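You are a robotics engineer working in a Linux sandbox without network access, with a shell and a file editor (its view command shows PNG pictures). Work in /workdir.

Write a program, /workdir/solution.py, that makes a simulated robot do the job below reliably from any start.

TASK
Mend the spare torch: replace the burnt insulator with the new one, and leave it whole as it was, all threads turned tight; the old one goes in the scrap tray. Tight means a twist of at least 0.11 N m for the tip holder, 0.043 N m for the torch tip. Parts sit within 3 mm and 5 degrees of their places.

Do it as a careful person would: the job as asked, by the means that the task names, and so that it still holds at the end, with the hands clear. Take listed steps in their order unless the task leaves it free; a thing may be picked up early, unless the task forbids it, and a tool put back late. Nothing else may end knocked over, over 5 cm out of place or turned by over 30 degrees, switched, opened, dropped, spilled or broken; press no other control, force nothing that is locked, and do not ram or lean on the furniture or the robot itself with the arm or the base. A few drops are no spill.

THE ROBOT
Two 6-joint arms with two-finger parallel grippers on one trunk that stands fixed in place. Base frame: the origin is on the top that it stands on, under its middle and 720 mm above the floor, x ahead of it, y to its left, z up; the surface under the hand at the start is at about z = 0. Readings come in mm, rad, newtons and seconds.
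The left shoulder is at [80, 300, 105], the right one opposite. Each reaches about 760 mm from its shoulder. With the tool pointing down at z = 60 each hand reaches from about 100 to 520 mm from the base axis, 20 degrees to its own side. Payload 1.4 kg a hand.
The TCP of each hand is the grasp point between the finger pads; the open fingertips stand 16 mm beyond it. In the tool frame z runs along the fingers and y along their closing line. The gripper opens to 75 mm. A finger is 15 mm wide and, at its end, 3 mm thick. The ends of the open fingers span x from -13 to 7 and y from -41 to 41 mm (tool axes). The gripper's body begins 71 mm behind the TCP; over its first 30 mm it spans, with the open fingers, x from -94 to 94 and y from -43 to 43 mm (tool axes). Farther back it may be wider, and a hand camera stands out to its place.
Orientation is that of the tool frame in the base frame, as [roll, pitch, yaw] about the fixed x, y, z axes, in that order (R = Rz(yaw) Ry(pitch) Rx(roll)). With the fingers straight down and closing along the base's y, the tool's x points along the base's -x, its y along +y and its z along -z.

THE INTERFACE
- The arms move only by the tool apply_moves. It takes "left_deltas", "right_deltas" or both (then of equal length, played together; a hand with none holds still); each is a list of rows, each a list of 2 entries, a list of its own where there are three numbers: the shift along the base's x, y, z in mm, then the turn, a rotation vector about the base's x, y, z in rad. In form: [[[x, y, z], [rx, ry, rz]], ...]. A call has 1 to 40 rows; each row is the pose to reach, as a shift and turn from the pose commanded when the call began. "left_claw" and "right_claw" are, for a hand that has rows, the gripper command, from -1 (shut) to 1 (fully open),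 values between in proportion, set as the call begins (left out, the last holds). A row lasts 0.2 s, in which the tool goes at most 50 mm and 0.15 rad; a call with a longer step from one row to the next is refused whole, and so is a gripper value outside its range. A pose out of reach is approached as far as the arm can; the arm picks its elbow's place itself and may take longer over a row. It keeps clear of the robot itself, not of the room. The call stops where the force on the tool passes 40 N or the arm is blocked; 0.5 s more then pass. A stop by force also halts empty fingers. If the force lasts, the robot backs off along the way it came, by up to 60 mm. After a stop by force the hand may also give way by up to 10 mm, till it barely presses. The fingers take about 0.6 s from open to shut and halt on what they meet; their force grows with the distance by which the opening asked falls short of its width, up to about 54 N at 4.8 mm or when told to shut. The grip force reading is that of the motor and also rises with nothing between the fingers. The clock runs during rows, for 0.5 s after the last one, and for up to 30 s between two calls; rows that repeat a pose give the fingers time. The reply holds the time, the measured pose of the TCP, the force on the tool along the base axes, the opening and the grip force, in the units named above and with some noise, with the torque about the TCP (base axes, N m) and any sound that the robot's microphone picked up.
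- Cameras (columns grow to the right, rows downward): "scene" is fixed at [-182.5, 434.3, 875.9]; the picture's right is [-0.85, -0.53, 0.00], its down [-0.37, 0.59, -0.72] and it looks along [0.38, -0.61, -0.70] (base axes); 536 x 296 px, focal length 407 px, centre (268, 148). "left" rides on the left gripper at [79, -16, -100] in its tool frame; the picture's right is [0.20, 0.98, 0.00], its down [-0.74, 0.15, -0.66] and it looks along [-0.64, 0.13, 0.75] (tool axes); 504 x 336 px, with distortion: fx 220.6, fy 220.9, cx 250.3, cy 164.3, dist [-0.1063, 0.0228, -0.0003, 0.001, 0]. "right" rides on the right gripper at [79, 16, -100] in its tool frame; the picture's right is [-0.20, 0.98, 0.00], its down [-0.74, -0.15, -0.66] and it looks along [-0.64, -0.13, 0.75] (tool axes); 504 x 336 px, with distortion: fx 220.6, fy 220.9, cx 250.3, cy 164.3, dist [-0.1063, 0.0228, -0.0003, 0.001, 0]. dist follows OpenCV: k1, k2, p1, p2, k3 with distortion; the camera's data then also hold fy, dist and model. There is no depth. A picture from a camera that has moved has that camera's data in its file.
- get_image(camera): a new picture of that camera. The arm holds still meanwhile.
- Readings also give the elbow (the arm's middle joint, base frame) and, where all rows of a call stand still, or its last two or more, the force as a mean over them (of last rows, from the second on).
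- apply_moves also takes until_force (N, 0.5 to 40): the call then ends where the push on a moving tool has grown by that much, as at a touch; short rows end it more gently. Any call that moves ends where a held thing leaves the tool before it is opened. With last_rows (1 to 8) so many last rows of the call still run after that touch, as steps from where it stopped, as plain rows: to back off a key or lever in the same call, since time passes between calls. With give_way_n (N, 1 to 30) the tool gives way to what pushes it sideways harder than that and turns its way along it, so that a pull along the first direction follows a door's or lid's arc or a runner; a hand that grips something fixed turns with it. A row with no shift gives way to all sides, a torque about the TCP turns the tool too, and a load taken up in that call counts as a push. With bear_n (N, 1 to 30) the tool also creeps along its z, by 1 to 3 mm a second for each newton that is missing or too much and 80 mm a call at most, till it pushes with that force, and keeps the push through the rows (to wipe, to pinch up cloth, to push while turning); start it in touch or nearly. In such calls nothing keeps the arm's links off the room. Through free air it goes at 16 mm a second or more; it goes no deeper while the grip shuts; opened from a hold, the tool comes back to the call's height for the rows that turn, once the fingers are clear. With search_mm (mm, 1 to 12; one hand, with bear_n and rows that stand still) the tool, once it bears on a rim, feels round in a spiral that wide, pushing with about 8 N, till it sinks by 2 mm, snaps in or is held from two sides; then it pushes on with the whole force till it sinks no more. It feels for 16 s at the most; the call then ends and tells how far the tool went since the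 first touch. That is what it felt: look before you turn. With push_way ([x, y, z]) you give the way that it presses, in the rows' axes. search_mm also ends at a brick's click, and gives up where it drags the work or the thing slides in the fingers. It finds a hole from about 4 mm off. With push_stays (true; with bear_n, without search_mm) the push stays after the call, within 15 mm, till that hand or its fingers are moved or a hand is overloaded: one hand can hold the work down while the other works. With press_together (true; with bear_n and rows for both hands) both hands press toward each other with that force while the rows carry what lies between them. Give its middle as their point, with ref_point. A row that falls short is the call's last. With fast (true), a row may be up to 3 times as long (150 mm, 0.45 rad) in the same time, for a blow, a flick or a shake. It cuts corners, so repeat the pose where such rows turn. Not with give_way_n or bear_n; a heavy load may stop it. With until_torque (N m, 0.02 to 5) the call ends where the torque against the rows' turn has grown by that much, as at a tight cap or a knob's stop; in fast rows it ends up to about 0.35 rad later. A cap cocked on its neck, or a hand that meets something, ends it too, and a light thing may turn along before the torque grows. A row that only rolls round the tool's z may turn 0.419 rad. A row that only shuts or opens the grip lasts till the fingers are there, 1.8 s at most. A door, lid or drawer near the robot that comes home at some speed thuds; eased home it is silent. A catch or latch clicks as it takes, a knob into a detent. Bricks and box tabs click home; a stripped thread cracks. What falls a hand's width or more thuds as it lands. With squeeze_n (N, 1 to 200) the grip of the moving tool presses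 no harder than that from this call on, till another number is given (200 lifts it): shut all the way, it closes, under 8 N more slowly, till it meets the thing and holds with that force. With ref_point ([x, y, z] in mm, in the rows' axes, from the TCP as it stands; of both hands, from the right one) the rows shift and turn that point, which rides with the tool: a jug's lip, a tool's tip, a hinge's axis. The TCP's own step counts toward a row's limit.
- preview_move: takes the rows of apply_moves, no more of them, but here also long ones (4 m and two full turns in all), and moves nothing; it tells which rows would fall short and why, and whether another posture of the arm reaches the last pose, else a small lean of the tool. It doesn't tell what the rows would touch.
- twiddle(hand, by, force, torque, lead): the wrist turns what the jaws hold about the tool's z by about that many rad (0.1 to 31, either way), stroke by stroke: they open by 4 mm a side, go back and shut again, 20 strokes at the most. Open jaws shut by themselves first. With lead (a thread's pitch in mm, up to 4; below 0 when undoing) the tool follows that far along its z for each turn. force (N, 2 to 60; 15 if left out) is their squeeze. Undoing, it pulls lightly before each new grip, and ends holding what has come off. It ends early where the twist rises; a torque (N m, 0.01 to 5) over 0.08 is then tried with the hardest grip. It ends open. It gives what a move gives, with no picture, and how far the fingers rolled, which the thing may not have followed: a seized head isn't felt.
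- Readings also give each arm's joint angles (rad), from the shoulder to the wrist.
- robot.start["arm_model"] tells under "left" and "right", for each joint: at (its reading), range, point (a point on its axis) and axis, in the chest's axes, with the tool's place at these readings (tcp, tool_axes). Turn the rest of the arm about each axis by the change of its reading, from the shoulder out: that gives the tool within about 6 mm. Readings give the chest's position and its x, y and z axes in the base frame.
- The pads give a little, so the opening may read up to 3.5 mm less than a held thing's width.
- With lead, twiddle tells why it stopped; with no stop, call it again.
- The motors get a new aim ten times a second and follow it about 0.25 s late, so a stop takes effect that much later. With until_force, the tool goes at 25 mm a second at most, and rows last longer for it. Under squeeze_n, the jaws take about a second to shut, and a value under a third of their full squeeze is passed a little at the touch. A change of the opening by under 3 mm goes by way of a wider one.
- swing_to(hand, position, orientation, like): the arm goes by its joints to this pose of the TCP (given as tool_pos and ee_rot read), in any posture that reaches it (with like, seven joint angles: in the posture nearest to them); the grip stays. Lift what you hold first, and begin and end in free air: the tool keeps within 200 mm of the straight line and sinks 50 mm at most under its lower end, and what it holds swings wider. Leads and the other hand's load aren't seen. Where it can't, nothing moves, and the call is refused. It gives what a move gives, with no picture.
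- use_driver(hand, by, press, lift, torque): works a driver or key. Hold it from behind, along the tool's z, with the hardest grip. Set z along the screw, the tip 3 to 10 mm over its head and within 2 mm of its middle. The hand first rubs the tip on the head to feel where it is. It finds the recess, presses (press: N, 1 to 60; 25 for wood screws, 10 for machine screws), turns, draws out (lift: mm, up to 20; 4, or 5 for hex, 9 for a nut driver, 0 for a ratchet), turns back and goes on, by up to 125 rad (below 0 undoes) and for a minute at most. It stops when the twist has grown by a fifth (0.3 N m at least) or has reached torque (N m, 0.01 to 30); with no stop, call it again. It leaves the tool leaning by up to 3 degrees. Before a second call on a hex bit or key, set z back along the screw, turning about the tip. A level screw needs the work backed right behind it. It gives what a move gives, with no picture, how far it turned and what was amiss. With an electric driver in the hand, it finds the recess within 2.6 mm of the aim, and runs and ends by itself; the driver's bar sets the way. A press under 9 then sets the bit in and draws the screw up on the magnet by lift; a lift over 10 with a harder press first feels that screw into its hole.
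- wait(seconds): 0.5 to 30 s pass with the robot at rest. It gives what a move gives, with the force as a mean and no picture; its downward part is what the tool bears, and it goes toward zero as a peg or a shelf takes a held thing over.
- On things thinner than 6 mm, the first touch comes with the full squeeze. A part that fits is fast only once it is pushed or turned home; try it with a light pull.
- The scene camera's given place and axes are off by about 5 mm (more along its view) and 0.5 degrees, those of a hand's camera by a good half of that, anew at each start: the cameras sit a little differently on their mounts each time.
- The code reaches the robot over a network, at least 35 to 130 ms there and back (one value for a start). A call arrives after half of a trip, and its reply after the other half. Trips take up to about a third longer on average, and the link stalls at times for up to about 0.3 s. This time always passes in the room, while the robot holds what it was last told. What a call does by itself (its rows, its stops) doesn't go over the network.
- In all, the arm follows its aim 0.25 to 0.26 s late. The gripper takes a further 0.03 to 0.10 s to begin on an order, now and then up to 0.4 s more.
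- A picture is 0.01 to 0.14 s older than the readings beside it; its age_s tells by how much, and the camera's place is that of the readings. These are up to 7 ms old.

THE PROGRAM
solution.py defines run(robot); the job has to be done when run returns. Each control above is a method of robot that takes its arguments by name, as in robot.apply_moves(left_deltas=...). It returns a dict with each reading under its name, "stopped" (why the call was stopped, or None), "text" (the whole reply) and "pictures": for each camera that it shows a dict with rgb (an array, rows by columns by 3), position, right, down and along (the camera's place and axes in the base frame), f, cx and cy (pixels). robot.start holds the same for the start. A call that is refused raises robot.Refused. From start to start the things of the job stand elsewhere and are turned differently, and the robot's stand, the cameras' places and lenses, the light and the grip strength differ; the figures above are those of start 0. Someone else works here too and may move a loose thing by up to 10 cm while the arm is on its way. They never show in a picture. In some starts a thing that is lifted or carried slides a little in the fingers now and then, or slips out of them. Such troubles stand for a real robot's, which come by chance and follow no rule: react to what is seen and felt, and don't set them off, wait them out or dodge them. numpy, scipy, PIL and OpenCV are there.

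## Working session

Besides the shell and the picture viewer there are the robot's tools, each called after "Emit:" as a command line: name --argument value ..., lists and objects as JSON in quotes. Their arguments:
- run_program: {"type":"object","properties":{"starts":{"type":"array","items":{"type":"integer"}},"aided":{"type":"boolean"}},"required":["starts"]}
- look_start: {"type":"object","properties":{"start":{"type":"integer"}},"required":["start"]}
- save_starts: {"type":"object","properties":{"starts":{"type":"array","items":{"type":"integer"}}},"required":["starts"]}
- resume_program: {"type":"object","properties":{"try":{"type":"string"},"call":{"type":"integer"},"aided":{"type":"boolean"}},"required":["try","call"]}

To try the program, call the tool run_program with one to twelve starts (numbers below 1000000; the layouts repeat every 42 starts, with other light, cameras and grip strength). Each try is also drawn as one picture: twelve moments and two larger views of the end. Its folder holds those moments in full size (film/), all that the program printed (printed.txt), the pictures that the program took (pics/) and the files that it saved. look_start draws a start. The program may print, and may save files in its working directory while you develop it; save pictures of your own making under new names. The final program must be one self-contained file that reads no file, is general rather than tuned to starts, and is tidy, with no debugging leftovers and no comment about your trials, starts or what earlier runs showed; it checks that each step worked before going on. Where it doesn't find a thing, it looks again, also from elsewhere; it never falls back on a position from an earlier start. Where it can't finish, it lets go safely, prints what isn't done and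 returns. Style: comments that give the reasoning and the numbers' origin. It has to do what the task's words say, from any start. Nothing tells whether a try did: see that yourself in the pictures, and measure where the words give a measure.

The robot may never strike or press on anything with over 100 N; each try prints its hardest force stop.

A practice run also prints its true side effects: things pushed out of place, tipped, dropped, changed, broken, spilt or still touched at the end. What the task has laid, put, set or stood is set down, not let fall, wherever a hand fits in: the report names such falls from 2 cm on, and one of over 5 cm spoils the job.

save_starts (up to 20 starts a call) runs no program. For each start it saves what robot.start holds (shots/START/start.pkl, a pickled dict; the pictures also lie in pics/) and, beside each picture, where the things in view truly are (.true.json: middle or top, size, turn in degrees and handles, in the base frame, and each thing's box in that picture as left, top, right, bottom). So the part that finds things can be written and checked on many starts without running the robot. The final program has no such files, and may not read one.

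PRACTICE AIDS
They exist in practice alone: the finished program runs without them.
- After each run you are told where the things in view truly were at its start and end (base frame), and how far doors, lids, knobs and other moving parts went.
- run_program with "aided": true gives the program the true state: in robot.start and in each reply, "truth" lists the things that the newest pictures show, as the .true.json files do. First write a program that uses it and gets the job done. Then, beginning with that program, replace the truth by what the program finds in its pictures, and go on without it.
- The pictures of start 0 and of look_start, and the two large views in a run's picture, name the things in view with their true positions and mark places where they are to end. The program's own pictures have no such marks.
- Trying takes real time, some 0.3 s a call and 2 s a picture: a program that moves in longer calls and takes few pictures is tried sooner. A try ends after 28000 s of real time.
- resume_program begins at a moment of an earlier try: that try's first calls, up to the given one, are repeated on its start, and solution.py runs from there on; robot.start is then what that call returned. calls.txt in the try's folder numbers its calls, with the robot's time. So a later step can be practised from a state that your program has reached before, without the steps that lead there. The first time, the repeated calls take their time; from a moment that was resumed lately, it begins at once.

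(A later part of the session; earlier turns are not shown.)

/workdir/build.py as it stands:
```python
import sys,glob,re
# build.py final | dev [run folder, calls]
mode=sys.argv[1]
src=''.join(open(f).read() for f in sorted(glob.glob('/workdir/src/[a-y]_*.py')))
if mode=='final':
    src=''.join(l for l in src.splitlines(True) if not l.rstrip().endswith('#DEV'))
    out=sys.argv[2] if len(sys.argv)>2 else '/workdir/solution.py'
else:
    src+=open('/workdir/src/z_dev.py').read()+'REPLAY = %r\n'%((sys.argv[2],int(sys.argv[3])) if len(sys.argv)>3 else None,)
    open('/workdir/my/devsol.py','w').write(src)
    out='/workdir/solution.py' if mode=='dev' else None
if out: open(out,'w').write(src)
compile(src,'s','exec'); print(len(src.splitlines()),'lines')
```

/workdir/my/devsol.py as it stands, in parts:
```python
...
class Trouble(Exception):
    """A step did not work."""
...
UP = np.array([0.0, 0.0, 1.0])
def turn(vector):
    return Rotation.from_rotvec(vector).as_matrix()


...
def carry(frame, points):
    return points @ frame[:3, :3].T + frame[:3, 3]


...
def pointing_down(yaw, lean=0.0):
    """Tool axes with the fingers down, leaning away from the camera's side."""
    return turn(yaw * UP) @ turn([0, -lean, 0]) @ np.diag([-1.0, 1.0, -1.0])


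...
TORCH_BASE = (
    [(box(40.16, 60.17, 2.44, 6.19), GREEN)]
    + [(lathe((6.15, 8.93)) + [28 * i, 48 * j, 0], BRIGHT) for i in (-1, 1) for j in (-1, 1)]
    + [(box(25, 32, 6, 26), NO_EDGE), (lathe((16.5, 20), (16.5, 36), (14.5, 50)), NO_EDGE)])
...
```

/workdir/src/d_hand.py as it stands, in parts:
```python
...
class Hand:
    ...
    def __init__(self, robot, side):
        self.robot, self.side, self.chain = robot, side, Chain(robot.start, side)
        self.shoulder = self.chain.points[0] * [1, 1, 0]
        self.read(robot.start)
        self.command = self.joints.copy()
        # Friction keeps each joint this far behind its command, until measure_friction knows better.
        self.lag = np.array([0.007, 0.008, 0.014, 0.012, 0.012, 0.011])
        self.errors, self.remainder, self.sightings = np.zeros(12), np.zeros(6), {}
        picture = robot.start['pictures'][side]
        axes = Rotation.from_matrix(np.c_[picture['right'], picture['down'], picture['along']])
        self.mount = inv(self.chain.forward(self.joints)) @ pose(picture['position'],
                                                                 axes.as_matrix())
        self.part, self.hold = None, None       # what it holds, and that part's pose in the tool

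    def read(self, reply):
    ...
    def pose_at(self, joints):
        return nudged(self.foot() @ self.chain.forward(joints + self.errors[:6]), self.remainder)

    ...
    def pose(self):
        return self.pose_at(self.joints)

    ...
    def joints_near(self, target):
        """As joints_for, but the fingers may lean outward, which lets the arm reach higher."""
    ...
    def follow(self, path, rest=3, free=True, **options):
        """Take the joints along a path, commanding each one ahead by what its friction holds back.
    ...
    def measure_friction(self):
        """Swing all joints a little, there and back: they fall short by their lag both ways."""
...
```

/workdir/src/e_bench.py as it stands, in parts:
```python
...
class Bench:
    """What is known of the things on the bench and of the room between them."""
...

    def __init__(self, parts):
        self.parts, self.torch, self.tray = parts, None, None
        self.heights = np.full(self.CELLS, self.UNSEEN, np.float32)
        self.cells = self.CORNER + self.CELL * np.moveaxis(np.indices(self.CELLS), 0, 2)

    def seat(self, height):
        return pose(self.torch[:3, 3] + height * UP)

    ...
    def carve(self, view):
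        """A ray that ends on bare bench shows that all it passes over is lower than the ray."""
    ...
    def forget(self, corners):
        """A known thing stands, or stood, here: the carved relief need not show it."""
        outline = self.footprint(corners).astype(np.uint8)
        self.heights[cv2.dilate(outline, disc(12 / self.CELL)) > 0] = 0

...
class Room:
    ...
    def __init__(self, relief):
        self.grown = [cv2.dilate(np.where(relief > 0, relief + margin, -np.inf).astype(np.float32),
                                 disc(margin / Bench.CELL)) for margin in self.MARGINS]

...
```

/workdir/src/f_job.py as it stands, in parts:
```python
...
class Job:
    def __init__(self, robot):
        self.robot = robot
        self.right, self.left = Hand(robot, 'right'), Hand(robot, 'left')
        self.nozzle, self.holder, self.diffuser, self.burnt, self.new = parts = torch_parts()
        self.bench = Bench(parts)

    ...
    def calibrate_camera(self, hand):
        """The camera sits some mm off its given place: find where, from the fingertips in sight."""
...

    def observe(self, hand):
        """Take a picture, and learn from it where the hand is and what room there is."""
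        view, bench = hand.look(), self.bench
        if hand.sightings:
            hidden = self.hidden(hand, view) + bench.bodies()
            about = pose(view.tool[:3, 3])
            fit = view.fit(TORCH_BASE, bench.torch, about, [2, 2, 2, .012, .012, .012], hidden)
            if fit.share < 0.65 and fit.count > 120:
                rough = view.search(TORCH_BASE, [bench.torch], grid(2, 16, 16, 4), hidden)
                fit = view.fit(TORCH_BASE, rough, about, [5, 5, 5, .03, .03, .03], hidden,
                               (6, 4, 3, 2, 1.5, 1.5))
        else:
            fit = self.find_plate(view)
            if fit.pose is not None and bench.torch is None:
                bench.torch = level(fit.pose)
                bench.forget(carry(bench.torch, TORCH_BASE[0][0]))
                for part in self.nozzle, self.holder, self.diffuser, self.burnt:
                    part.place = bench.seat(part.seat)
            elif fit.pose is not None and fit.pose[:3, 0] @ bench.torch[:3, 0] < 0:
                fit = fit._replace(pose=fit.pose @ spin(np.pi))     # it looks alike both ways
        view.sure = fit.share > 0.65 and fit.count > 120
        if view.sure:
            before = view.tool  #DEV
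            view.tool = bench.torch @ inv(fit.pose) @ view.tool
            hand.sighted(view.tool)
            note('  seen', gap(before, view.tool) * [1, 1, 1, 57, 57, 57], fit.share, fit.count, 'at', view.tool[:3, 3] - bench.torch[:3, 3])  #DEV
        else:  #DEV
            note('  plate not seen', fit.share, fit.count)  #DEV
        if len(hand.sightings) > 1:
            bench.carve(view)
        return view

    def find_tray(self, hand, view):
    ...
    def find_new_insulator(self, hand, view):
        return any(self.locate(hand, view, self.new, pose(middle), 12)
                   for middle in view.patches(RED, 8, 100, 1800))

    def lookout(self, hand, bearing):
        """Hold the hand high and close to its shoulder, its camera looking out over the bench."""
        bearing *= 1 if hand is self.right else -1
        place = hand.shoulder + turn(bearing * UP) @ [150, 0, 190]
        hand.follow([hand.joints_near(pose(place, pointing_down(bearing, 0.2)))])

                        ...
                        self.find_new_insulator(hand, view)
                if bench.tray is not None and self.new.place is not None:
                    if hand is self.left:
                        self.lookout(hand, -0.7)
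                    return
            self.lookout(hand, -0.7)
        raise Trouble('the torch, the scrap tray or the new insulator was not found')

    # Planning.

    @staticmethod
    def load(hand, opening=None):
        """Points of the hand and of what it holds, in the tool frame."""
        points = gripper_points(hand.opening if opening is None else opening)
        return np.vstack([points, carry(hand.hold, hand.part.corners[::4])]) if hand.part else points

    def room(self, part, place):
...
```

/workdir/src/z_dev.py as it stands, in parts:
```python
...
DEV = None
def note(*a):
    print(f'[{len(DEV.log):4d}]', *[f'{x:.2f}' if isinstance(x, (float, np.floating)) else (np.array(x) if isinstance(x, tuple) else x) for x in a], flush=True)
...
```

View /workdir/my/m.png

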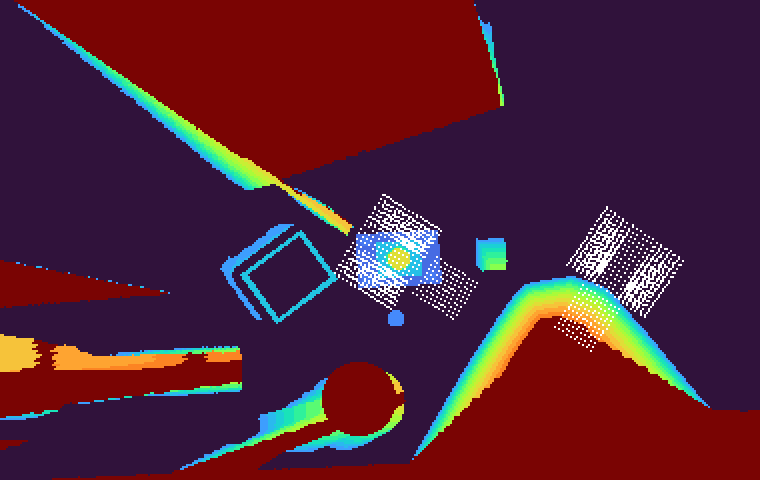

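```bash
cd /workdir; python - <<'E'
import re
def sub(f,a,b,n=1):
    s=open(f).read(); assert s.count(a)>=1,(f,a); open(f,'w').write(s.replace(a,b) if n==0 else s.replace(a,b,n))
f='src/f_job.py'
s=open(f).read()
a=s.index("    def lookout(self, hand, bearing):"); b=s.index("    # Planning.")
s=s[:a]+'''    def lookout(self, hand, bearing, roll=0.0):
        """Hold the hand high and close to its shoulder, its camera looking out over the bench.

        Angles count toward the other arm.  So near the shoulder the hand is clear of everything.
        """
        bearing, roll = hand.inward * bearing, hand.inward * roll
        place = hand.shoulder + turn(bearing * UP) @ [150, 0, 190]
        hand.follow([hand.joints_near(pose(place, pointing_down(bearing + roll)))])

    def stow(self, hand):
        """Draw the hand in to its shoulder and swing it out of the way."""
        self.lookout(hand, hand.inward * hand.bearing(hand.pose[:3, 3]))
        self.lookout(hand, -0.6)

    def wake(self, hand):
        """Learn a hand's friction and its camera's place."""
        hand.measure_friction()
        note('lag', hand.lag * 1000)  #DEV
        for bearing in (-0.6, -1.0, -0.2, 0.4):
            self.lookout(hand, bearing)
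            if self.calibrate_camera(hand):
                return
        raise Trouble(f'the {hand.side} camera does not show the fingertips')

    def sweep(self, hand, lookouts):
        """Look over the bench.  The pictures are made use of last, when the arm is best known."""
        views = []
        for bearing, roll in lookouts:
            self.lookout(hand, bearing, roll)
            views.append((self.observe(hand, carve=False), hand.joints))
        for view, joints in views if hand.sightings else []:
            if not view.sure:
                view.tool = hand.pose_at(joints)
            self.bench.carve(view)
        for view, _ in views[::-1] if hand.sightings else []:
            if self.bench.tray is None:
                self.find_tray(hand, view)
            if self.new.place is None:
                self.find_new_insulator(hand, view)

    def survey(self):
        """Find the torch, the tray and the new insulator."""
        self.stow(self.left)
        self.stow(self.right)
        for hand in self.right, self.left:
            self.wake(hand)
            # The rolled views put the camera far to the side, to see behind things.
            for lookouts in (((-0.5, 0), (0.05, 0), (0.0, 1.0), (0.6, 0), (1.45, -0.9), (1.15, 0)),
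                             ((0.85, 0), (0.5, 0.9), (0.3, 0), (1.0, -0.8), (1.45, 0))):
                self.sweep(hand, lookouts)
                if self.bench.tray is not None and self.new.place is not None:
                    if hand is self.left:
                        self.stow(hand)
                    return
            self.stow(hand)
        raise Trouble('the torch, the scrap tray or the new insulator was not found')

'''+s[b:]
s=s.replace("def observe(self, hand):","def observe(self, hand, carve=True):").replace("        if len(hand.sightings) > 1:\n            bench.carve(view)","        if carve:\n            bench.carve(view)")
s=s.replace("self.bench = Bench(parts)","self.bench = Bench(parts, [self.right.shoulder, self.left.shoulder])")
s=s.replace("                bench.forget(carry(bench.torch, TORCH_BASE[0][0]))\n","")
s=s.replace("            self.bench.carve(view)\n        for view, _","            self.bench.carve(view)\n            self.bench.forget(carry(self.bench.torch, TORCH_BASE[0][0]))\n        for view, _")
open(f,'w').write(s)
sub('src/d_hand.py',"        self.read(robot.start)\n","        self.inward = -np.sign(self.shoulder[1])\n        self.read(robot.start)\n")
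sub('src/e_bench.py',"def __init__(self, parts):","def __init__(self, parts, shoulders):")
sub('src/e_bench.py',"np.indices(self.CELLS), 0, 2)\n","""np.indices(self.CELLS), 0, 2)
        for shoulder in shoulders:      # out of the cameras' sight, and under the arm anyway
            self.heights[norm(self.cells - shoulder[:2], axis=2) < 170] = 30
""")
E
python build.py dev
```

```text
1202 lines
```

Emit:
run_program --starts '[5]' --aided true

```text
start 5: the program ran to its end; ended at 705 s after 443 calls; force stops 0; side effects: none; picture: runs/015_start5/film.png
truly, at the start (base frame, mm): new insulator middle [125.0, -48.0, 6.0], turned 66.0 degrees; torch nozzle middle [215.0, -55.0, 94.0], turned -90.0 degrees; scrap tray top [195.0, 105.0, 4.0], turned -56.0 degrees; scrap tray middle [195.0, 105.0, 14.0], turned -56.0 degrees; leaflet middle [483.0, 3.0, 133.0], turned -75.0 degrees
truly, at the end (base frame, mm): gas diffuser middle [215.0, -55.0, 83.0], turned 22.0 degrees; tip holder middle [189.0, -308.0, 11.0], turned -15.0 degrees; torch tip middle [189.0, -308.0, 31.0], turned -15.0 degrees; torch nozzle middle [327.0, -280.0, 44.0], turned -144.0 degrees; scrap tray middle [195.0, 105.0, 14.0], turned -56.0 degrees
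6.96] 0.87 76
[ 426]   off by [ 58.39 -12.01 -87.94   0.04   0.87   6.83]
      go [ 58.4 -12.  -87.9] -> [ 58.3 -12.  -88.    0.    0.9   6.8]
      go [ 58.3 -12.  -88. ] -> [ 58.3 -12.  -88.    0.    0.9   6.8]
      go [ 58.3 -12.  -88. ] -> [ 58.2 -12.  -88.1   0.    0.9   6.8]
         truth new insulator [215.0, -55.0, 68.0]; tip holder [189.0, -308.0, 11.0]; torch tip [189.0, -308.0, 31.0]; torch nozzle [327.0, -280.0, 44.0]
[ 430]   seen [-0.18 -0.09  0.16  0.01 -0.01 -0.03] 0.94 200 at [ -68.13 -239.13  102.34]
[ 430]   locate tip holder [  -9.63 -251.27   -7.19] 0.84 76
[ 430]   off by [ 58.5  -12.14 -88.54   0.03   0.87   6.86]
      go [ 58.5 -12.1 -88.5] -> [ 58.4 -12.1 -88.5  -0.1   1.    6.9]
      go [ 58.4 -12.1 -88.5] -> [ 58.4 -12.1 -88.6  -0.1   1.    6.9]
      go [ 58.4 -12.1 -88.6] -> [ 58.4 -12.1 -88.6  -0.1   1.    6.9]
         truth new insulator [215.0, -55.0, 68.0]; tip holder [189.0, -308.0, 11.0]; torch tip [189.0, -308.0, 31.0]; torch nozzle [327.0, -280.0, 44.0]
[ 434]   seen [-0.13 -0.03 -0.18 -0.03  0.06 -0.05] 0.94 200 at [ -68.16 -239.15  102.28]
[ 434]   locate tip holder [  -9.7  -251.26   -7.52] 0.86 76
[ 434]   off by [ 58.46 -12.1  -88.8   -0.04   0.94   6.91]
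      go [ 58.5 -12.1 -88.8] -> [ 58.1 -11.8 -88.6  -0.    0.9   6.9]
      go [ 58.1 -11.8 -88.6] -> [ 58.1 -11.8 -88.6  -0.    0.9   6.9]
      go [ 58.1 -11.8 -88.6] -> [ 58.  -11.8 -88.7  -0.    0.9   6.9]
         truth new insulator [215.0, -55.0, 68.0]; tip holder [189.0, -308.0, 11.0]; torch tip [189.0, -308.0, 31.0]; torch nozzle [327.0, -280.0, 44.0]
[ 438]   seen [-0.27  0.33  0.4  -0.03 -0.01 -0.01] 0.94 200 at [ -68.01 -239.11  102.59]
[ 438]   locate tip holder [  -9.63 -251.28   -7.57] 0.84 76
[ 438]   off by [ 58.38 -12.17 -89.16  -0.01   0.95   6.92]
      go [ 58.4 -12.2 -89.2] -> [ 58.4 -12.2 -89.2  -0.    0.9   6.9]
      go [ 58.4 -12.2 -89.2] -> [ 58.3 -12.2 -89.3   0.1   1.    6.9]
      go [ 58.3 -12.2 -89.3] -> [ 58.3 -12.2 -89.3   0.1   1.    6.9]
         truth new insulator [215.0, -55.0, 68.0]; tip holder [189.0, -308.0, 11.0]; torch tip [189.0, -308.0, 31.0]; torch nozzle [327.0, -280.0, 44.0]
[ 442]   seen [-0.05  0.2   0.26 -0.    0.02 -0.05] 0.94 201 at [ -67.97 -238.9   102.95]
[ 442]   locate tip holder [  -9.82 -251.25   -7.33] 0.84 76
[ 442]   off by [ 58.15 -12.35 -89.28   0.05   0.98   6.96]
      go [  0.    0.  -36.3] -> [ -0.1  -0.  -36.4  -0.   -0.   -0. ]
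Not done: the fingers could not be set round the tip holder
```

```bash
cd /workdir; grep -vE "truth|  seen|  go " runs/015_start5/printed.txt | cut -c1-230 | head -190
```

```text
[   7] lag [ 8.57  7.25 15.54 16.19 13.3   8.71]
[   9] mount [ 77.39  14.35 -96.16] 1.00 120
[  11] plate? [ 514.58 -139.02    0.  ] [ 518.65 -127.36   -1.97] 0.83 114
[  11]   plate not seen 0 0
[  13]   plate not seen 0 0
[  15] plate? [ 528.1  -109.23    0.  ] [ 528.35 -123.93    2.2 ] 0.66 88
[  15] plate? [201.83 -75.79   0.  ] [203.91 -67.86  -0.95] 1.00 104
[  15]   plate not seen 0 0
[  17] plate? [ 548.8  -123.48    0.  ] [ 539.35 -110.51    0.08] 0.63 87
[  17] plate? [203.77 -66.16   0.  ] [208.01 -58.4   -2.57] 0.99 214
[  21] tray? [-27.97 164.08  -2.73] 0.84 89
[  21]   locate new insulator [-89.93   4.32  -0.3 ] 0.69 58
[  21] park nozzle [ 327. -282.] 114.50 125.29 309.19
[  21] TAKE nozzle
[  21] plan nozzle [7.   0.1  1.02] swing -0.00
[  22] travel [ -0.52  -0.85 166.  ] clear 9 at 166.00
[  29]   off by [-0.96 -0.9   0.82  0.09 -0.14  0.35]
[  31]   shut 28.50 32.60
[  32]   held nozzle [0.45 0.   0.15 0.   0.16 0.  ] 0.39 51 opening 28.50
          ['heard: pop']
[  34]   held nozzle [-0.28 -0.    0.27  0.   -0.23  0.  ] 1.00 50 opening 28.50
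[  34] park nozzle [ 330. -279.] 115.08 125.87 309.03
[  34] SET DOWN nozzle
[  34] travel [ 122.4  -220.57   63.03] clear 9 at 175.79
[  36]   plate not seen 0.00 0
[  36]   held nozzle [-0.13  0.    0.06  0.    0.01  0.  ] 0.61 49 opening 28.50
[  38]   foot at [-0.4   0.09 -0.24] [0.4, -0.4, 5.6]
[  42]   plate not seen 0.00 0
[  42]   locate nozzle [ 121.87 -220.1    -0.5 ] 0.78 186
[  42] UNSCREW
[  43] travel [  0.   0. 166.] clear 15 at 176.00
[  49]   off by [-3.91 -1.42  0.09 -0.35 -0.02  0.34]
[  53]   off by [-0.01  1.48  1.36  0.57 -0.23 -0.07]
[  57]   off by [-0.12 -0.85  1.07 -0.   -0.12 -0.28]
[  62]   off by [-0.4   0.48 -0.78 -0.08  0.34  0.17]
[  63]   height tip holder [-0.1  -0.1  91.88] 0.69 144
[  65]   shut 18.80 [-0.04  0.09 -0.01]
[  66]   turned 19.00 [ 0.12 -0.2  -0.02] [0.8, 1.0, 0.7] [  0.13   0.5  115.1 ] ["right joints allow a turn about the tool's z of: [3.665, -0.524]"]
[  73]   off by [ 0.38 -0.48  0.38 -0.2   0.31 -0.06]
[  74]   height tip holder [-0.1  -0.07 92.41] 0.64 146
[  76]   shut 18.80 [-0.04  0.01  0.03]
[  77]   turned 18.80 [ 0.16 -0.04 -0.05] [-0.7, -0.2, 3.0] [  0.95  -0.25 113.78] ["right joints allow a turn about the tool's z of: [3.665, -0.524]"]
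[  83]   off by [ 0.93  0.07 -0.1  -0.03 -0.14 -0.04]
[  84]   height tip holder [-0.1  -0.03 93.31] 0.62 145
[  86]   shut 18.80 [-0.04  0.01  0.01]
[  87]   turned 18.80 [ 0.28 -0.23 -0.01] [-0.1, -1.0, 1.2] [  0.38   0.18 115.01] ["right joints allow a turn about the tool's z of: [3.665, -0.524]"]
[  94]   off by [-0.39  0.54 -0.    0.25  0.1   0.27]
[  95]   height tip holder [-0.19  0.04 93.74] 0.62 146
[  97]   shut 18.80 [ 0.18 -0.08 -0.03]
[  98]   turned 18.80 [ 0.03 -0.1  -0.01] [-0.3, 1.6, 3.5] [ -0.45   0.86 114.68] ["right joints allow a turn about the tool's z of: [3.665, -0.524]"]
[ 105]   off by [ 1.46  0.55 -0.45  0.06 -0.19 -0.51]
[ 106]   height tip holder [-0.07 -0.01 94.5 ] 0.64 145
[ 108]   shut 18.80 [0.03 0.03 0.  ]
[ 109]   turned 18.80 [ 0.31 -0.16 -0.01] [0.4, -0.4, 1.3] [  2.02  -0.88 116.59] ["right joints allow a turn about the tool's z of: [3.665, -0.524]"]
[ 116]   off by [ 1.37  0.33 -0.72 -0.16  0.02 -0.2 ]
[ 117]   height tip holder [ 0.07 -0.03 94.98] 0.64 145
[ 119]   shut 18.80 [-0.01 -0.01 -0.01]
[ 120]   turned 18.80 [ 0.28 -0.19 -0.04] [-0.3, 0.1, 2.8] [  2.06  -0.16 116.89] ["right joints allow a turn about the tool's z of: [3.665, -0.524]"]
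[ 127]   off by [ 1.4   0.34  0.8   0.25 -0.13 -0.13]
[ 128]   height tip holder [-0.02  0.11 95.94] 0.67 146
[ 130]   shut 18.80 [ 0.15 -0.01 -0.01]
[ 131]   turned 18.80 [ 0.04 -0.01 -0.01] [0.0, 1.4, 1.5] [  3.48  -0.81 115.73] ["right joints allow a turn about the tool's z of: [3.665, -0.524]"]
[ 138]   off by [ 2.54  0.4  -0.67  0.06 -0.25 -0.28]
[ 142]   off by [ 0.01  0.18  0.01 -0.14  0.    0.  ]
[ 143]   height tip holder [-0.19 -0.13 96.21] 0.65 145
[ 145]   shut 18.80 [ 0.01 -0.04  0.02]
[ 146]   turned 18.80 [ 0.06  0.01 -0.03] [-1.5, 1.0, 3.8] [  0.82   0.42 117.63] ["right joints allow a turn about the tool's z of: [3.665, -0.524]"]
[ 153]   off by [ 0.92  1.36  0.25  0.41 -0.21 -0.3 ]
[ 154]   height tip holder [ 0.06  0.26 95.82] 0.64 145
[ 156]   shut 19.00 [-0.03  0.02 -0.02]
[ 157]   turned 18.80 [ 0.02 -0.28 -0.38] [-1.9, 2.5, 1.7] [ -4.03   3.85 117.7 ] ["right joints allow a turn about the tool's z of: [3.665, -0.524]"]
[ 164]   off by [-1.27 -1.75 -1.26 -0.62  0.68  0.07]
[ 168]   off by [ 0.64  1.76 -1.01  0.22 -0.59  0.08]
[ 172]   off by [-0.6  -0.28  1.05 -0.23 -0.03  0.2 ]
[ 173]   height tip holder [-0.22 -0.1  95.85] 0.65 146
[ 175]   shut 18.80 [ 0.03  0.   -0.01]
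[ 176]   turned 0.00 [0.05 0.01 0.03] [0.3, -0.3, 1.3] [  9.59  12.88 116.55] ["right joints allow a turn about the tool's z of: [2.094, -2.094]", 'stopped in row 17 (right hand): the held thing left the tool; the commanded pose i
[ 178] park tip holder [ 198. -324.] 96.00 125.27 281.51
[ 178] TAKE tip holder
[ 178] plan tip holder [14.4   0.    1.02] swing -0.00
[ 179] travel [  0.     0.   169.85] clear 15 at 179.85
[ 186]   off by [-0.37 -0.23  0.27 -0.07  0.12  0.09]
[ 188]   shut 16.50 31.70
[ 189]   held tip holder [ 0.98 -0.    0.38  0.   -0.11  0.  ] 0.86 76 opening 16.50
[ 191]   held tip holder [ 0.79  0.    0.38  0.   -0.63 -0.  ] 0.85 75 opening 16.50
[ 191] park tip holder [ 198. -324.] 96.00 125.27 281.51
[ 191] SET DOWN tip holder
[ 191] travel [  -9.28 -265.62   58.11] clear 15 at 135.48
[ 193]   plate not seen 0.00 39
[ 193]   held tip holder [ 0.74  0.    0.23  0.   -0.97  0.  ] 0.89 74 opening 16.50
[ 197]   foot at [-1.83  4.54 55.34] [-0.3, 0.9, 0.0]
          ['heard: thud']
[ 201]   locate tip holder [  -8.58 -254.28   -0.03] 0.45 67
[ 201] park gas diffuser [ 303. -135.] 54.54 104.27 201.85
[ 201] TAKE gas diffuser
[ 201] plan gas diffuser [11.8   0.1   1.02] swing -0.00
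[ 202] travel [ -0.52  -0.85 128.  ] clear 9 at 128.00
[ 210]   plate not seen 0.92 114
[ 210]   off by [ 24.05 280.61 -59.6   -0.05  -5.62  69.14]
[ 217]   plate not seen 0.84 75
[ 217]   off by [ 38.98 298.16 -55.29  -0.51  -5.69  74.77]
[ 224]   plate not seen 0.84 67
[ 224]   off by [ 58.09 296.69 -47.75  -1.23  -4.68  75.93]
[ 231]   plate not seen 0.88 92
[ 231]   off by [ 72.35 287.44 -38.7   -2.09  -3.44  76.  ]
[ 238]   plate not seen 0.92 93
[ 238]   off by [ 72.67 286.85 -38.18  -2.03  -3.61  76.11]
[ 239] plan gas diffuser [11.8   0.1   1.02] swing -0.00
[ 240] travel [ -0.52  -0.85 128.  ] clear 9 at 128.00
[ 247]   off by [ 0.49 -0.98  0.76  0.39 -0.17 -0.12]
[ 249]   shut 20.00 23.30
[ 250]   held gas diffuser [-0.12  0.   -0.39  0.   -0.3  -0.  ] 0.66 88 opening 20.00
[ 252]   held gas diffuser [-0.51  0.   -0.11 -0.   -0.7   0.  ] 0.58 88 opening 20.00
[ 252] park gas diffuser [ 303. -135.] 54.54 104.27 201.85
[ 252] SET DOWN gas diffuser
[ 252] travel [ 95.13 -76.78  58.38] clear 15 at 138.89
[ 254]   held gas diffuser [-0.36  0.   -0.15 -0.   -0.55 -0.  ] 0.44 88 opening 20.00
[ 257]   foot at [-0.84 -0.02 -0.54] [-0.9, 0.7, 5.8]
[ 261]   plate not seen 0.95 80
[ 261]   locate gas diffuser [ 94.5  -77.2   -0.86] 0.93 116
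[ 261] TAKE burnt insulator
[ 261] plan burnt insulator [6.6  0.   1.02] swing -0.00
[ 262] travel [  0.   0. 128.] clear 15 at 138.00
[ 269]   off by [ 0.38 -1.98  0.27 -0.27  0.09 -0.15]
[ 273]   off by [ 1.54  0.99 -0.17  0.52 -0.46 -0.06]
[ 277]   off by [-1.82  1.48  1.14  0.21 -0.26  0.54]
[ 281]   off by [ 0.67  1.32  0.35  0.35 -0.2  -0.07]
[ 283]   shut 20.00 22.80
[ 284]   held burnt insulator [-0.59  0.   -0.08  0.   -0.07 -0.  ] 0.51 89 opening 20.00
[ 286]   held burnt insulator [-1.19  0.    1.5  -0.   -0.21  0.  ] 0.71 89 opening 20.00
[ 286] SET DOWN burnt insulator
[ 286] travel [-28.9  163.32  61.27] clear 15 at 136.86
[ 288]   held burnt insulator [-1.13  0.    1.33  0.   -0.22 -0.  ] 0.61 89 opening 20.00
[ 291]   foot at [ 0.49 -0.48 -0.61] [1.1, 2.2, 5.6]
[ 295]   locate burnt insulator [-27.4  164.99   1.41] 0.86 105
[ 295] TAKE new insulator
[ 295] plan new insulator [5.4  0.   1.19] swing -0.15
[ 296] travel [-89.93   4.32  58.  ] clear 6 at 58.00
[ 298]   locate new insulator [-89.13   3.58  -2.45] 0.97 109
[ 303]   locate new insulator [-88.41   3.85  -2.05] 0.98 128
[ 303]   off by [ 0.26 -1.08 -0.67 -0.13 -0.32 -0.08]
[ 305]   shut 20.00 21.90
[ 306]   held new insulator [-0.31 -0.   -0.85 -0.    0.12 -0.  ] 0.99 96 opening 20.00
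[ 308]   held new insulator [-0.35  0.   -0.64 -0.   -0.15 -0.  ] 0.84 96 opening 20.00
[ 308] PUT ON new insulator
[ 308] travel [  1.55   2.54 132.37] clear 15 at 142.37
[ 310]   held new insulator [-0.45  0.   -0.44 -0.   -0.09 -0.  ] 0.83 96 opening 20.00
[ 314]   held new insulator [-0.32  0.   -0.59  0.   -0.04  0.  ] 0.82 97 opening 20.00
[ 314]   off by [-0.01 -1.27 -0.18 -0.2   0.11 -0.19]
[ 318]   held new insulator [-0.36 -0.   -0.53  0.   -0.05  0.  ] 0.83 96 opening 20.00
[ 318]   off by [-0.35  0.28  1.2   0.18  0.02  0.  ]
[ 322]   held new insulator [-0.33  0.   -0.74  0.    0.51  0.  ] 0.90 96 opening 20.00
[ 322]   off by [-0.22  0.45  0.88  0.3  -0.17 -0.01]
[ 323]   pushed ["right joints allow a turn about the tool's z of: [2.094, -2.094]", 'the right tool went since the first touch: [0.2, 0.0, -0.2]'] [ 2.28  4.39 87.57]
[ 324]   held new insulator [-0.25 -0.   -0.83  0.    0.51  0.  ] 0.94 96 opening 20.00
[ 324]   now [ 2.49  3.92 88.41]
[ 328]   height new insulator [-0.24 -0.05 60.77] 0.34 122
[ 328] TAKE gas diffuser
[ 328] plan gas diffuser [11.8  0.1  0.3] swing -0.30
[ 329] travel [ 93.54 -77.49  58.  ] clear 9 at 127.16
[ 331]   locate gas diffuser [ 96.13 -77.34  -0.63] 0.97 117
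[ 336]   locate gas diffuser [ 96.17 -77.17  -0.34] 0.98 137
[ 336]   off by [-1.17 -1.02 -0.18 -0.57  0.47 -0.28]
[ 338]   shut 20.20 22.30
[ 339]   held gas diffuser [-0.57  0.   -0.62  0.   -0.21 -0.  ] 0.85 93 opening 20.20
[ 341]   held gas diffuser [-0.21  0.   -1.15  0.   -0.24 -0.  ] 0.76 92 opening 20.20
[ 341] PUT ON gas diffuser
[ 341] travel [  1.3    2.13 132.96] clear 15 at 142.96
[ 343]   held gas diffuser [-0.18 -0.   -1.31 -0.   -0.32 -0.  ] 0.52 92 opening 20.20
[ 347]   held gas diffuser [-0.02 -0.   -1.42  0.   -0.12  0.  ] 0.46 93 opening 20.20
[ 347]   off by [ 1.21 -1.32  0.58 -0.36 -0.21 -0.47]
[ 351]   held gas diffuser [-0.14  0.   -1.28  0.   -0.22  0.  ] 0.42 92 opening 20.20
[ 351]   off by [ 0.2   0.35  0.01 -0.03 -0.25 -0.03]
[ 355]   held gas diffuser [-0.11 -0.   -1.24  0.   -0.05 -0.  ] 0.43 92 opening 20.20
[ 355]   off by [ 0.37  1.86 -0.47  0.35 -0.18  0.1 ]
[ 359]   held gas diffuser [-0.34  0.   -1.18 -0.   -0.45  0.  ] 0.63 92 opening 20.00
[ 359]   off by [-0.65  0.01 -0.33 -0.11  0.01  0.05]
[ 360]   pushed ["right joints allow a turn about the tool's z of: [2.094, -2.094]", 'the right tool went since the first touch: [0.1, 0.0, -0.2]'] [ 0.99 -2.29 87.61]
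[ 361]   held gas diffuser [-0.37 -0.   -1.29 -0.   -0.65 -0.  ] 0.57 93 opening 20.00
[ 361]   now [-0.36 -1.39 88.28]
[ 365]   height gas diffuser [ 0.13  0.07 73.7 ] 0.67 120
[ 365] TAKE tip holder
[ 365] plan tip holder [14.4   0.    0.06] swing 0.15
[ 366] travel [  -2.31 -254.64   74.  ] clear 9 at 125.93
[ 368]   plate not seen 0.44 110
[ 368]   locate tip holder [ -16.37 -254.9    -0.27] 0.79 102
[ 368] plan tip holder [15.   0.  -0.1] swing -0.00
[ 369] travel [ -16.37 -254.9    73.73] clear 15 at 83.73
[ 371]   plate not seen 0.75 63
[ 371]   locate tip holder [ -14.85 -254.71   -1.2 ] 0.85 96
```

```bash
cd /workdir; ls; wc -l src/*.py; cat build.py; cat src/a_head.py src/b_things.py
```

```text
build.py
exp
my
pics
runs
shots
solution.py
src
start0
   86 src/a_head.py
   97 src/b_things.py
  178 src/c_view.py
  224 src/d_hand.py
   99 src/e_bench.py
  465 src/f_job.py
   52 src/z_dev.py
 1201 total
import sys,glob,re
# build.py final | dev [run folder, calls]
mode=sys.argv[1]
src=''.join(open(f).read() for f in sorted(glob.glob('/workdir/src/[a-y]_*.py')))
if mode=='final':
    src=''.join(l for l in src.splitlines(True) if not l.rstrip().endswith('#DEV'))
    out=sys.argv[2] if len(sys.argv)>2 else '/workdir/solution.py'
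else:
    src+=open('/workdir/src/z_dev.py').read()+'REPLAY = %r\n'%((sys.argv[2],int(sys.argv[3])) if len(sys.argv)>3 else None,)
    open('/workdir/my/devsol.py','w').write(src)
    out='/workdir/solution.py' if mode=='dev' else None
if out: open(out,'w').write(src)
compile(src,'s','exec'); print(len(src.splitlines()),'lines')
"""Mend the spare torch: swap its burnt insulator for the new one and put it together again.

From the stem up the torch is: insulator, gas diffuser, tip holder (the tip rides in it) and
nozzle.  The parts come off in turn and stand on the bench, the burnt insulator goes in the scrap
tray, and they go back on in reverse order.

The arm's readings are off by millimetres and degrees, so all fine work is guided by the hand
camera: outlines of known shapes are fitted to the picture's edges.  The torch's base plate is the
landmark that tells where the hand truly is.  The last millimetre is found by feel.

Lengths are in mm, angles in rad, forces in N.  A pose is a 4 x 4 matrix.
"""
from collections import namedtuple

import cv2
import numpy as np
from numpy.linalg import inv, norm
from scipy.ndimage import map_coordinates
from scipy.spatial.transform import Rotation


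class Trouble(Exception):
    """A step did not work."""


# ------------------------------------------------------------------------------------- geometry

UP = np.array([0.0, 0.0, 1.0])


def turn(vector):
    return Rotation.from_rotvec(vector).as_matrix()


def pose(position=(0, 0, 0), rotation=np.eye(3)):
    matrix = np.eye(4)
    matrix[:3, :3], matrix[:3, 3] = rotation, position
    return matrix


def spin(angle):
    """A turn about the z axis, as a pose."""
    return pose(rotation=turn(angle * UP))


def carry(frame, points):
    return points @ frame[:3, :3].T + frame[:3, 3]


def gap(start, end):
    """Shift and rotation vector, in the outer axes, that take one pose to the other."""
    rotation = Rotation.from_matrix(end[:3, :3] @ start[:3, :3].T)
    return np.r_[end[:3, 3] - start[:3, 3], rotation.as_rotvec()]


def nudged(start, step):
    return pose(start[:3, 3] + step[:3], turn(step[3:]) @ start[:3, :3])


def raised(start, height):
    return pose(height * UP) @ start


def pointing_down(yaw, lean=0.0):
    """Tool axes with the fingers down, leaning away from the camera's side."""
    return turn(yaw * UP) @ turn([0, -lean, 0]) @ np.diag([-1.0, 1.0, -1.0])


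def grid(step, x, y=0, z=0):
    """Offsets on a grid that reaches so far to both sides along each axis."""
    axes = [step * np.arange(-int(half / step), int(half / step) + 1) for half in (x, y, z)]
    return np.stack(np.meshgrid(*axes), -1).reshape(-1, 3).astype(float)


def lathe(*profile, sides=40):
    """Corners of a turned body, from (radius, height) pairs."""
    angles = np.arange(sides) * 2 * np.pi / sides
    return np.vstack([np.c_[r * np.cos(angles), r * np.sin(angles), np.full(sides, z)]
                      for r, z in profile])


def box(half_x, half_y, bottom, top):
    return np.array([[i * half_x, j * half_y, z]
                     for z in (bottom, top) for i in (-1, 1) for j in (-1, 1)], float)


# --------------------------------------------------------------------------------------- things
# A shape is a list of convex pieces, (corners, key); later pieces hide earlier ones.  The key is
# a weighting of red, green and blue that rises from the piece to what lies round it.  All sizes
# were measured in pictures from the hand cameras.

GREEN = (-0.65, 0, 1)       # blind to shadows on the blue bench
YELLOW = (-0.7, 0, 0.7)
RED = (-0.7, 0.7, 0)
BRIGHT = (0, 0, -1)
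WHITE = (-1, 0, 0.4)
DARK = (0.3, 0.4, 0.3)
FINGER = (-0.5, 0, 1)
ANY_EDGE = (0, 0, 0)        # metal mirrors its surroundings, so any step in colour counts
NO_EDGE = None              # the piece only hides others

TORCH_BASE = (
    [(box(40.16, 60.17, 2.44, 6.19), GREEN)]
    + [(lathe((6.15, 8.93)) + [28 * i, 48 * j, 0], BRIGHT) for i in (-1, 1) for j in (-1, 1)]
    + [(box(25, 32, 6, 26), NO_EDGE), (lathe((16.5, 20), (16.5, 36), (14.5, 50)), NO_EDGE)])
STEM = lathe((10.8, 50), (10.8, 62), (6.8, 91), (3.9, 100))
STEM_TOP = 100.0
TRAY = [(box(55, 45, 0, 28), YELLOW)]
TRAY_FLOOR = 4.0
TRUNK_RADIUS = 55.0


class Part:
    """A turned part of the torch.  Its frame has the origin in the middle of its foot.

    seat: height of the foot on the torch.  rim: height of the foot where it can first catch when
    put on.  pinch: height over the foot at which the finger pads take it.
    """

    def __init__(self, name, shape, seat, rim, pinch, width, squeeze):
        self.name, self.shape, self.seat, self.rim = name, shape, seat, rim
        self.pinch, self.width, self.squeeze = pinch, width, squeeze
        self.corners = np.vstack([corners for corners, _ in shape])
        self.height = self.corners[:, 2].max()
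        self.radius = norm(self.corners[:, :2], axis=1).max()
        self.place = None       # pose on the bench or the torch; None while held or lost


def ring(height, key):
    return [(lathe((10.5, 0), (10.5, height)), key), (lathe((7.1, height)), ANY_EDGE)]


def torch_parts():
    """The parts from the top down, and the new insulator.

    The fingertips end 6 mm beyond the pinch, so they stay 3.5 mm or more clear of what is below.
    The nozzle is taken low, since it has to rise 90 mm and the arm reaches only so high.
    """
    nozzle = [(lathe((14.45, 0), (14.45, 67.2), (10.27, 88)), ANY_EDGE), (lathe((7.8, 88)), DARK)]
    holder = [(lathe((9.2, 0), (9.2, 22)), ANY_EDGE),
              (lathe((4.83, 22), (4.83, 39.9), (2.87, 46)), ANY_EDGE)]
    return (Part('nozzle', nozzle, seat=50, rim=92, pinch=16, width=29, squeeze=35),
            Part('tip holder', holder, seat=92, rim=100, pinch=11, width=18.5, squeeze=35),
            Part('gas diffuser', ring(18, WHITE), seat=74, rim=91, pinch=11, width=21, squeeze=25),
            Part('burnt insulator', ring(12, ANY_EDGE), seat=62, rim=91, pinch=9.5, width=21,
                 squeeze=25),
            Part('new insulator', ring(12, RED), seat=62, rim=91, pinch=9.5, width=21, squeeze=25))


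PINCH_POINT = np.array([0.0, 0.0, 10.0])        # in the tool frame, 6 mm short of the fingertips
FULLY_OPEN = 75.0


def finger_piece(side, opening, *sections):
    """Part of a finger, from cross-sections (z, least x, greatest x, thickness) in tool axes."""
    return np.array([[x, side * (opening / 2 + 0.25 + y), z]
                     for z, *xs, thickness in sections for x in xs for y in (0, thickness)])


def gripper_shape(opening):
    tips = [finger_piece(side, opening, (16, -4.85, 6, 2.73), (-20, -37.4, 7.48, 8.12))
            for side in (-1, 1)]
    roots = [finger_piece(side, opening, (-7, -28, 9, 9), (-50, -90, 12, 47)) for side in (-1, 1)]
    rail = box(53, 60, -85, -55) - [41, 0, 0]
    return [(tip, FINGER) for tip in tips] + [(piece, NO_EDGE) for piece in roots + [rail]]


def gripper_points(opening):
    """Points on the underside of the hand, at most 8 mm apart, to test for room."""
    def patch(x0, x1, y0, y1, z):
        return [(x, y, z) for x in np.linspace(x0, x1, int((x1 - x0) / 8) + 2)
                for y in np.linspace(y0, y1, int((y1 - y0) / 8) + 2)]

    half, finger = opening / 2, []
    for z in np.linspace(16, -45, 10):
        back, front, thickness = (np.interp(-z, [-16, 20, 45], values)
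                                  for values in ([-5, -37, -90], [6, 8, 12], [3, 8, 47]))
        finger += patch(back, front, half, half + thickness, z)
    body = patch(-94, 12, -half - 47, half + 47, -55)
    camera = patch(60, 94, -32, 32, -85) + patch(12, 60, -32, 32, -110)
    return np.vstack([finger, np.multiply(finger, [1, -1, 1]), body, camera])
```

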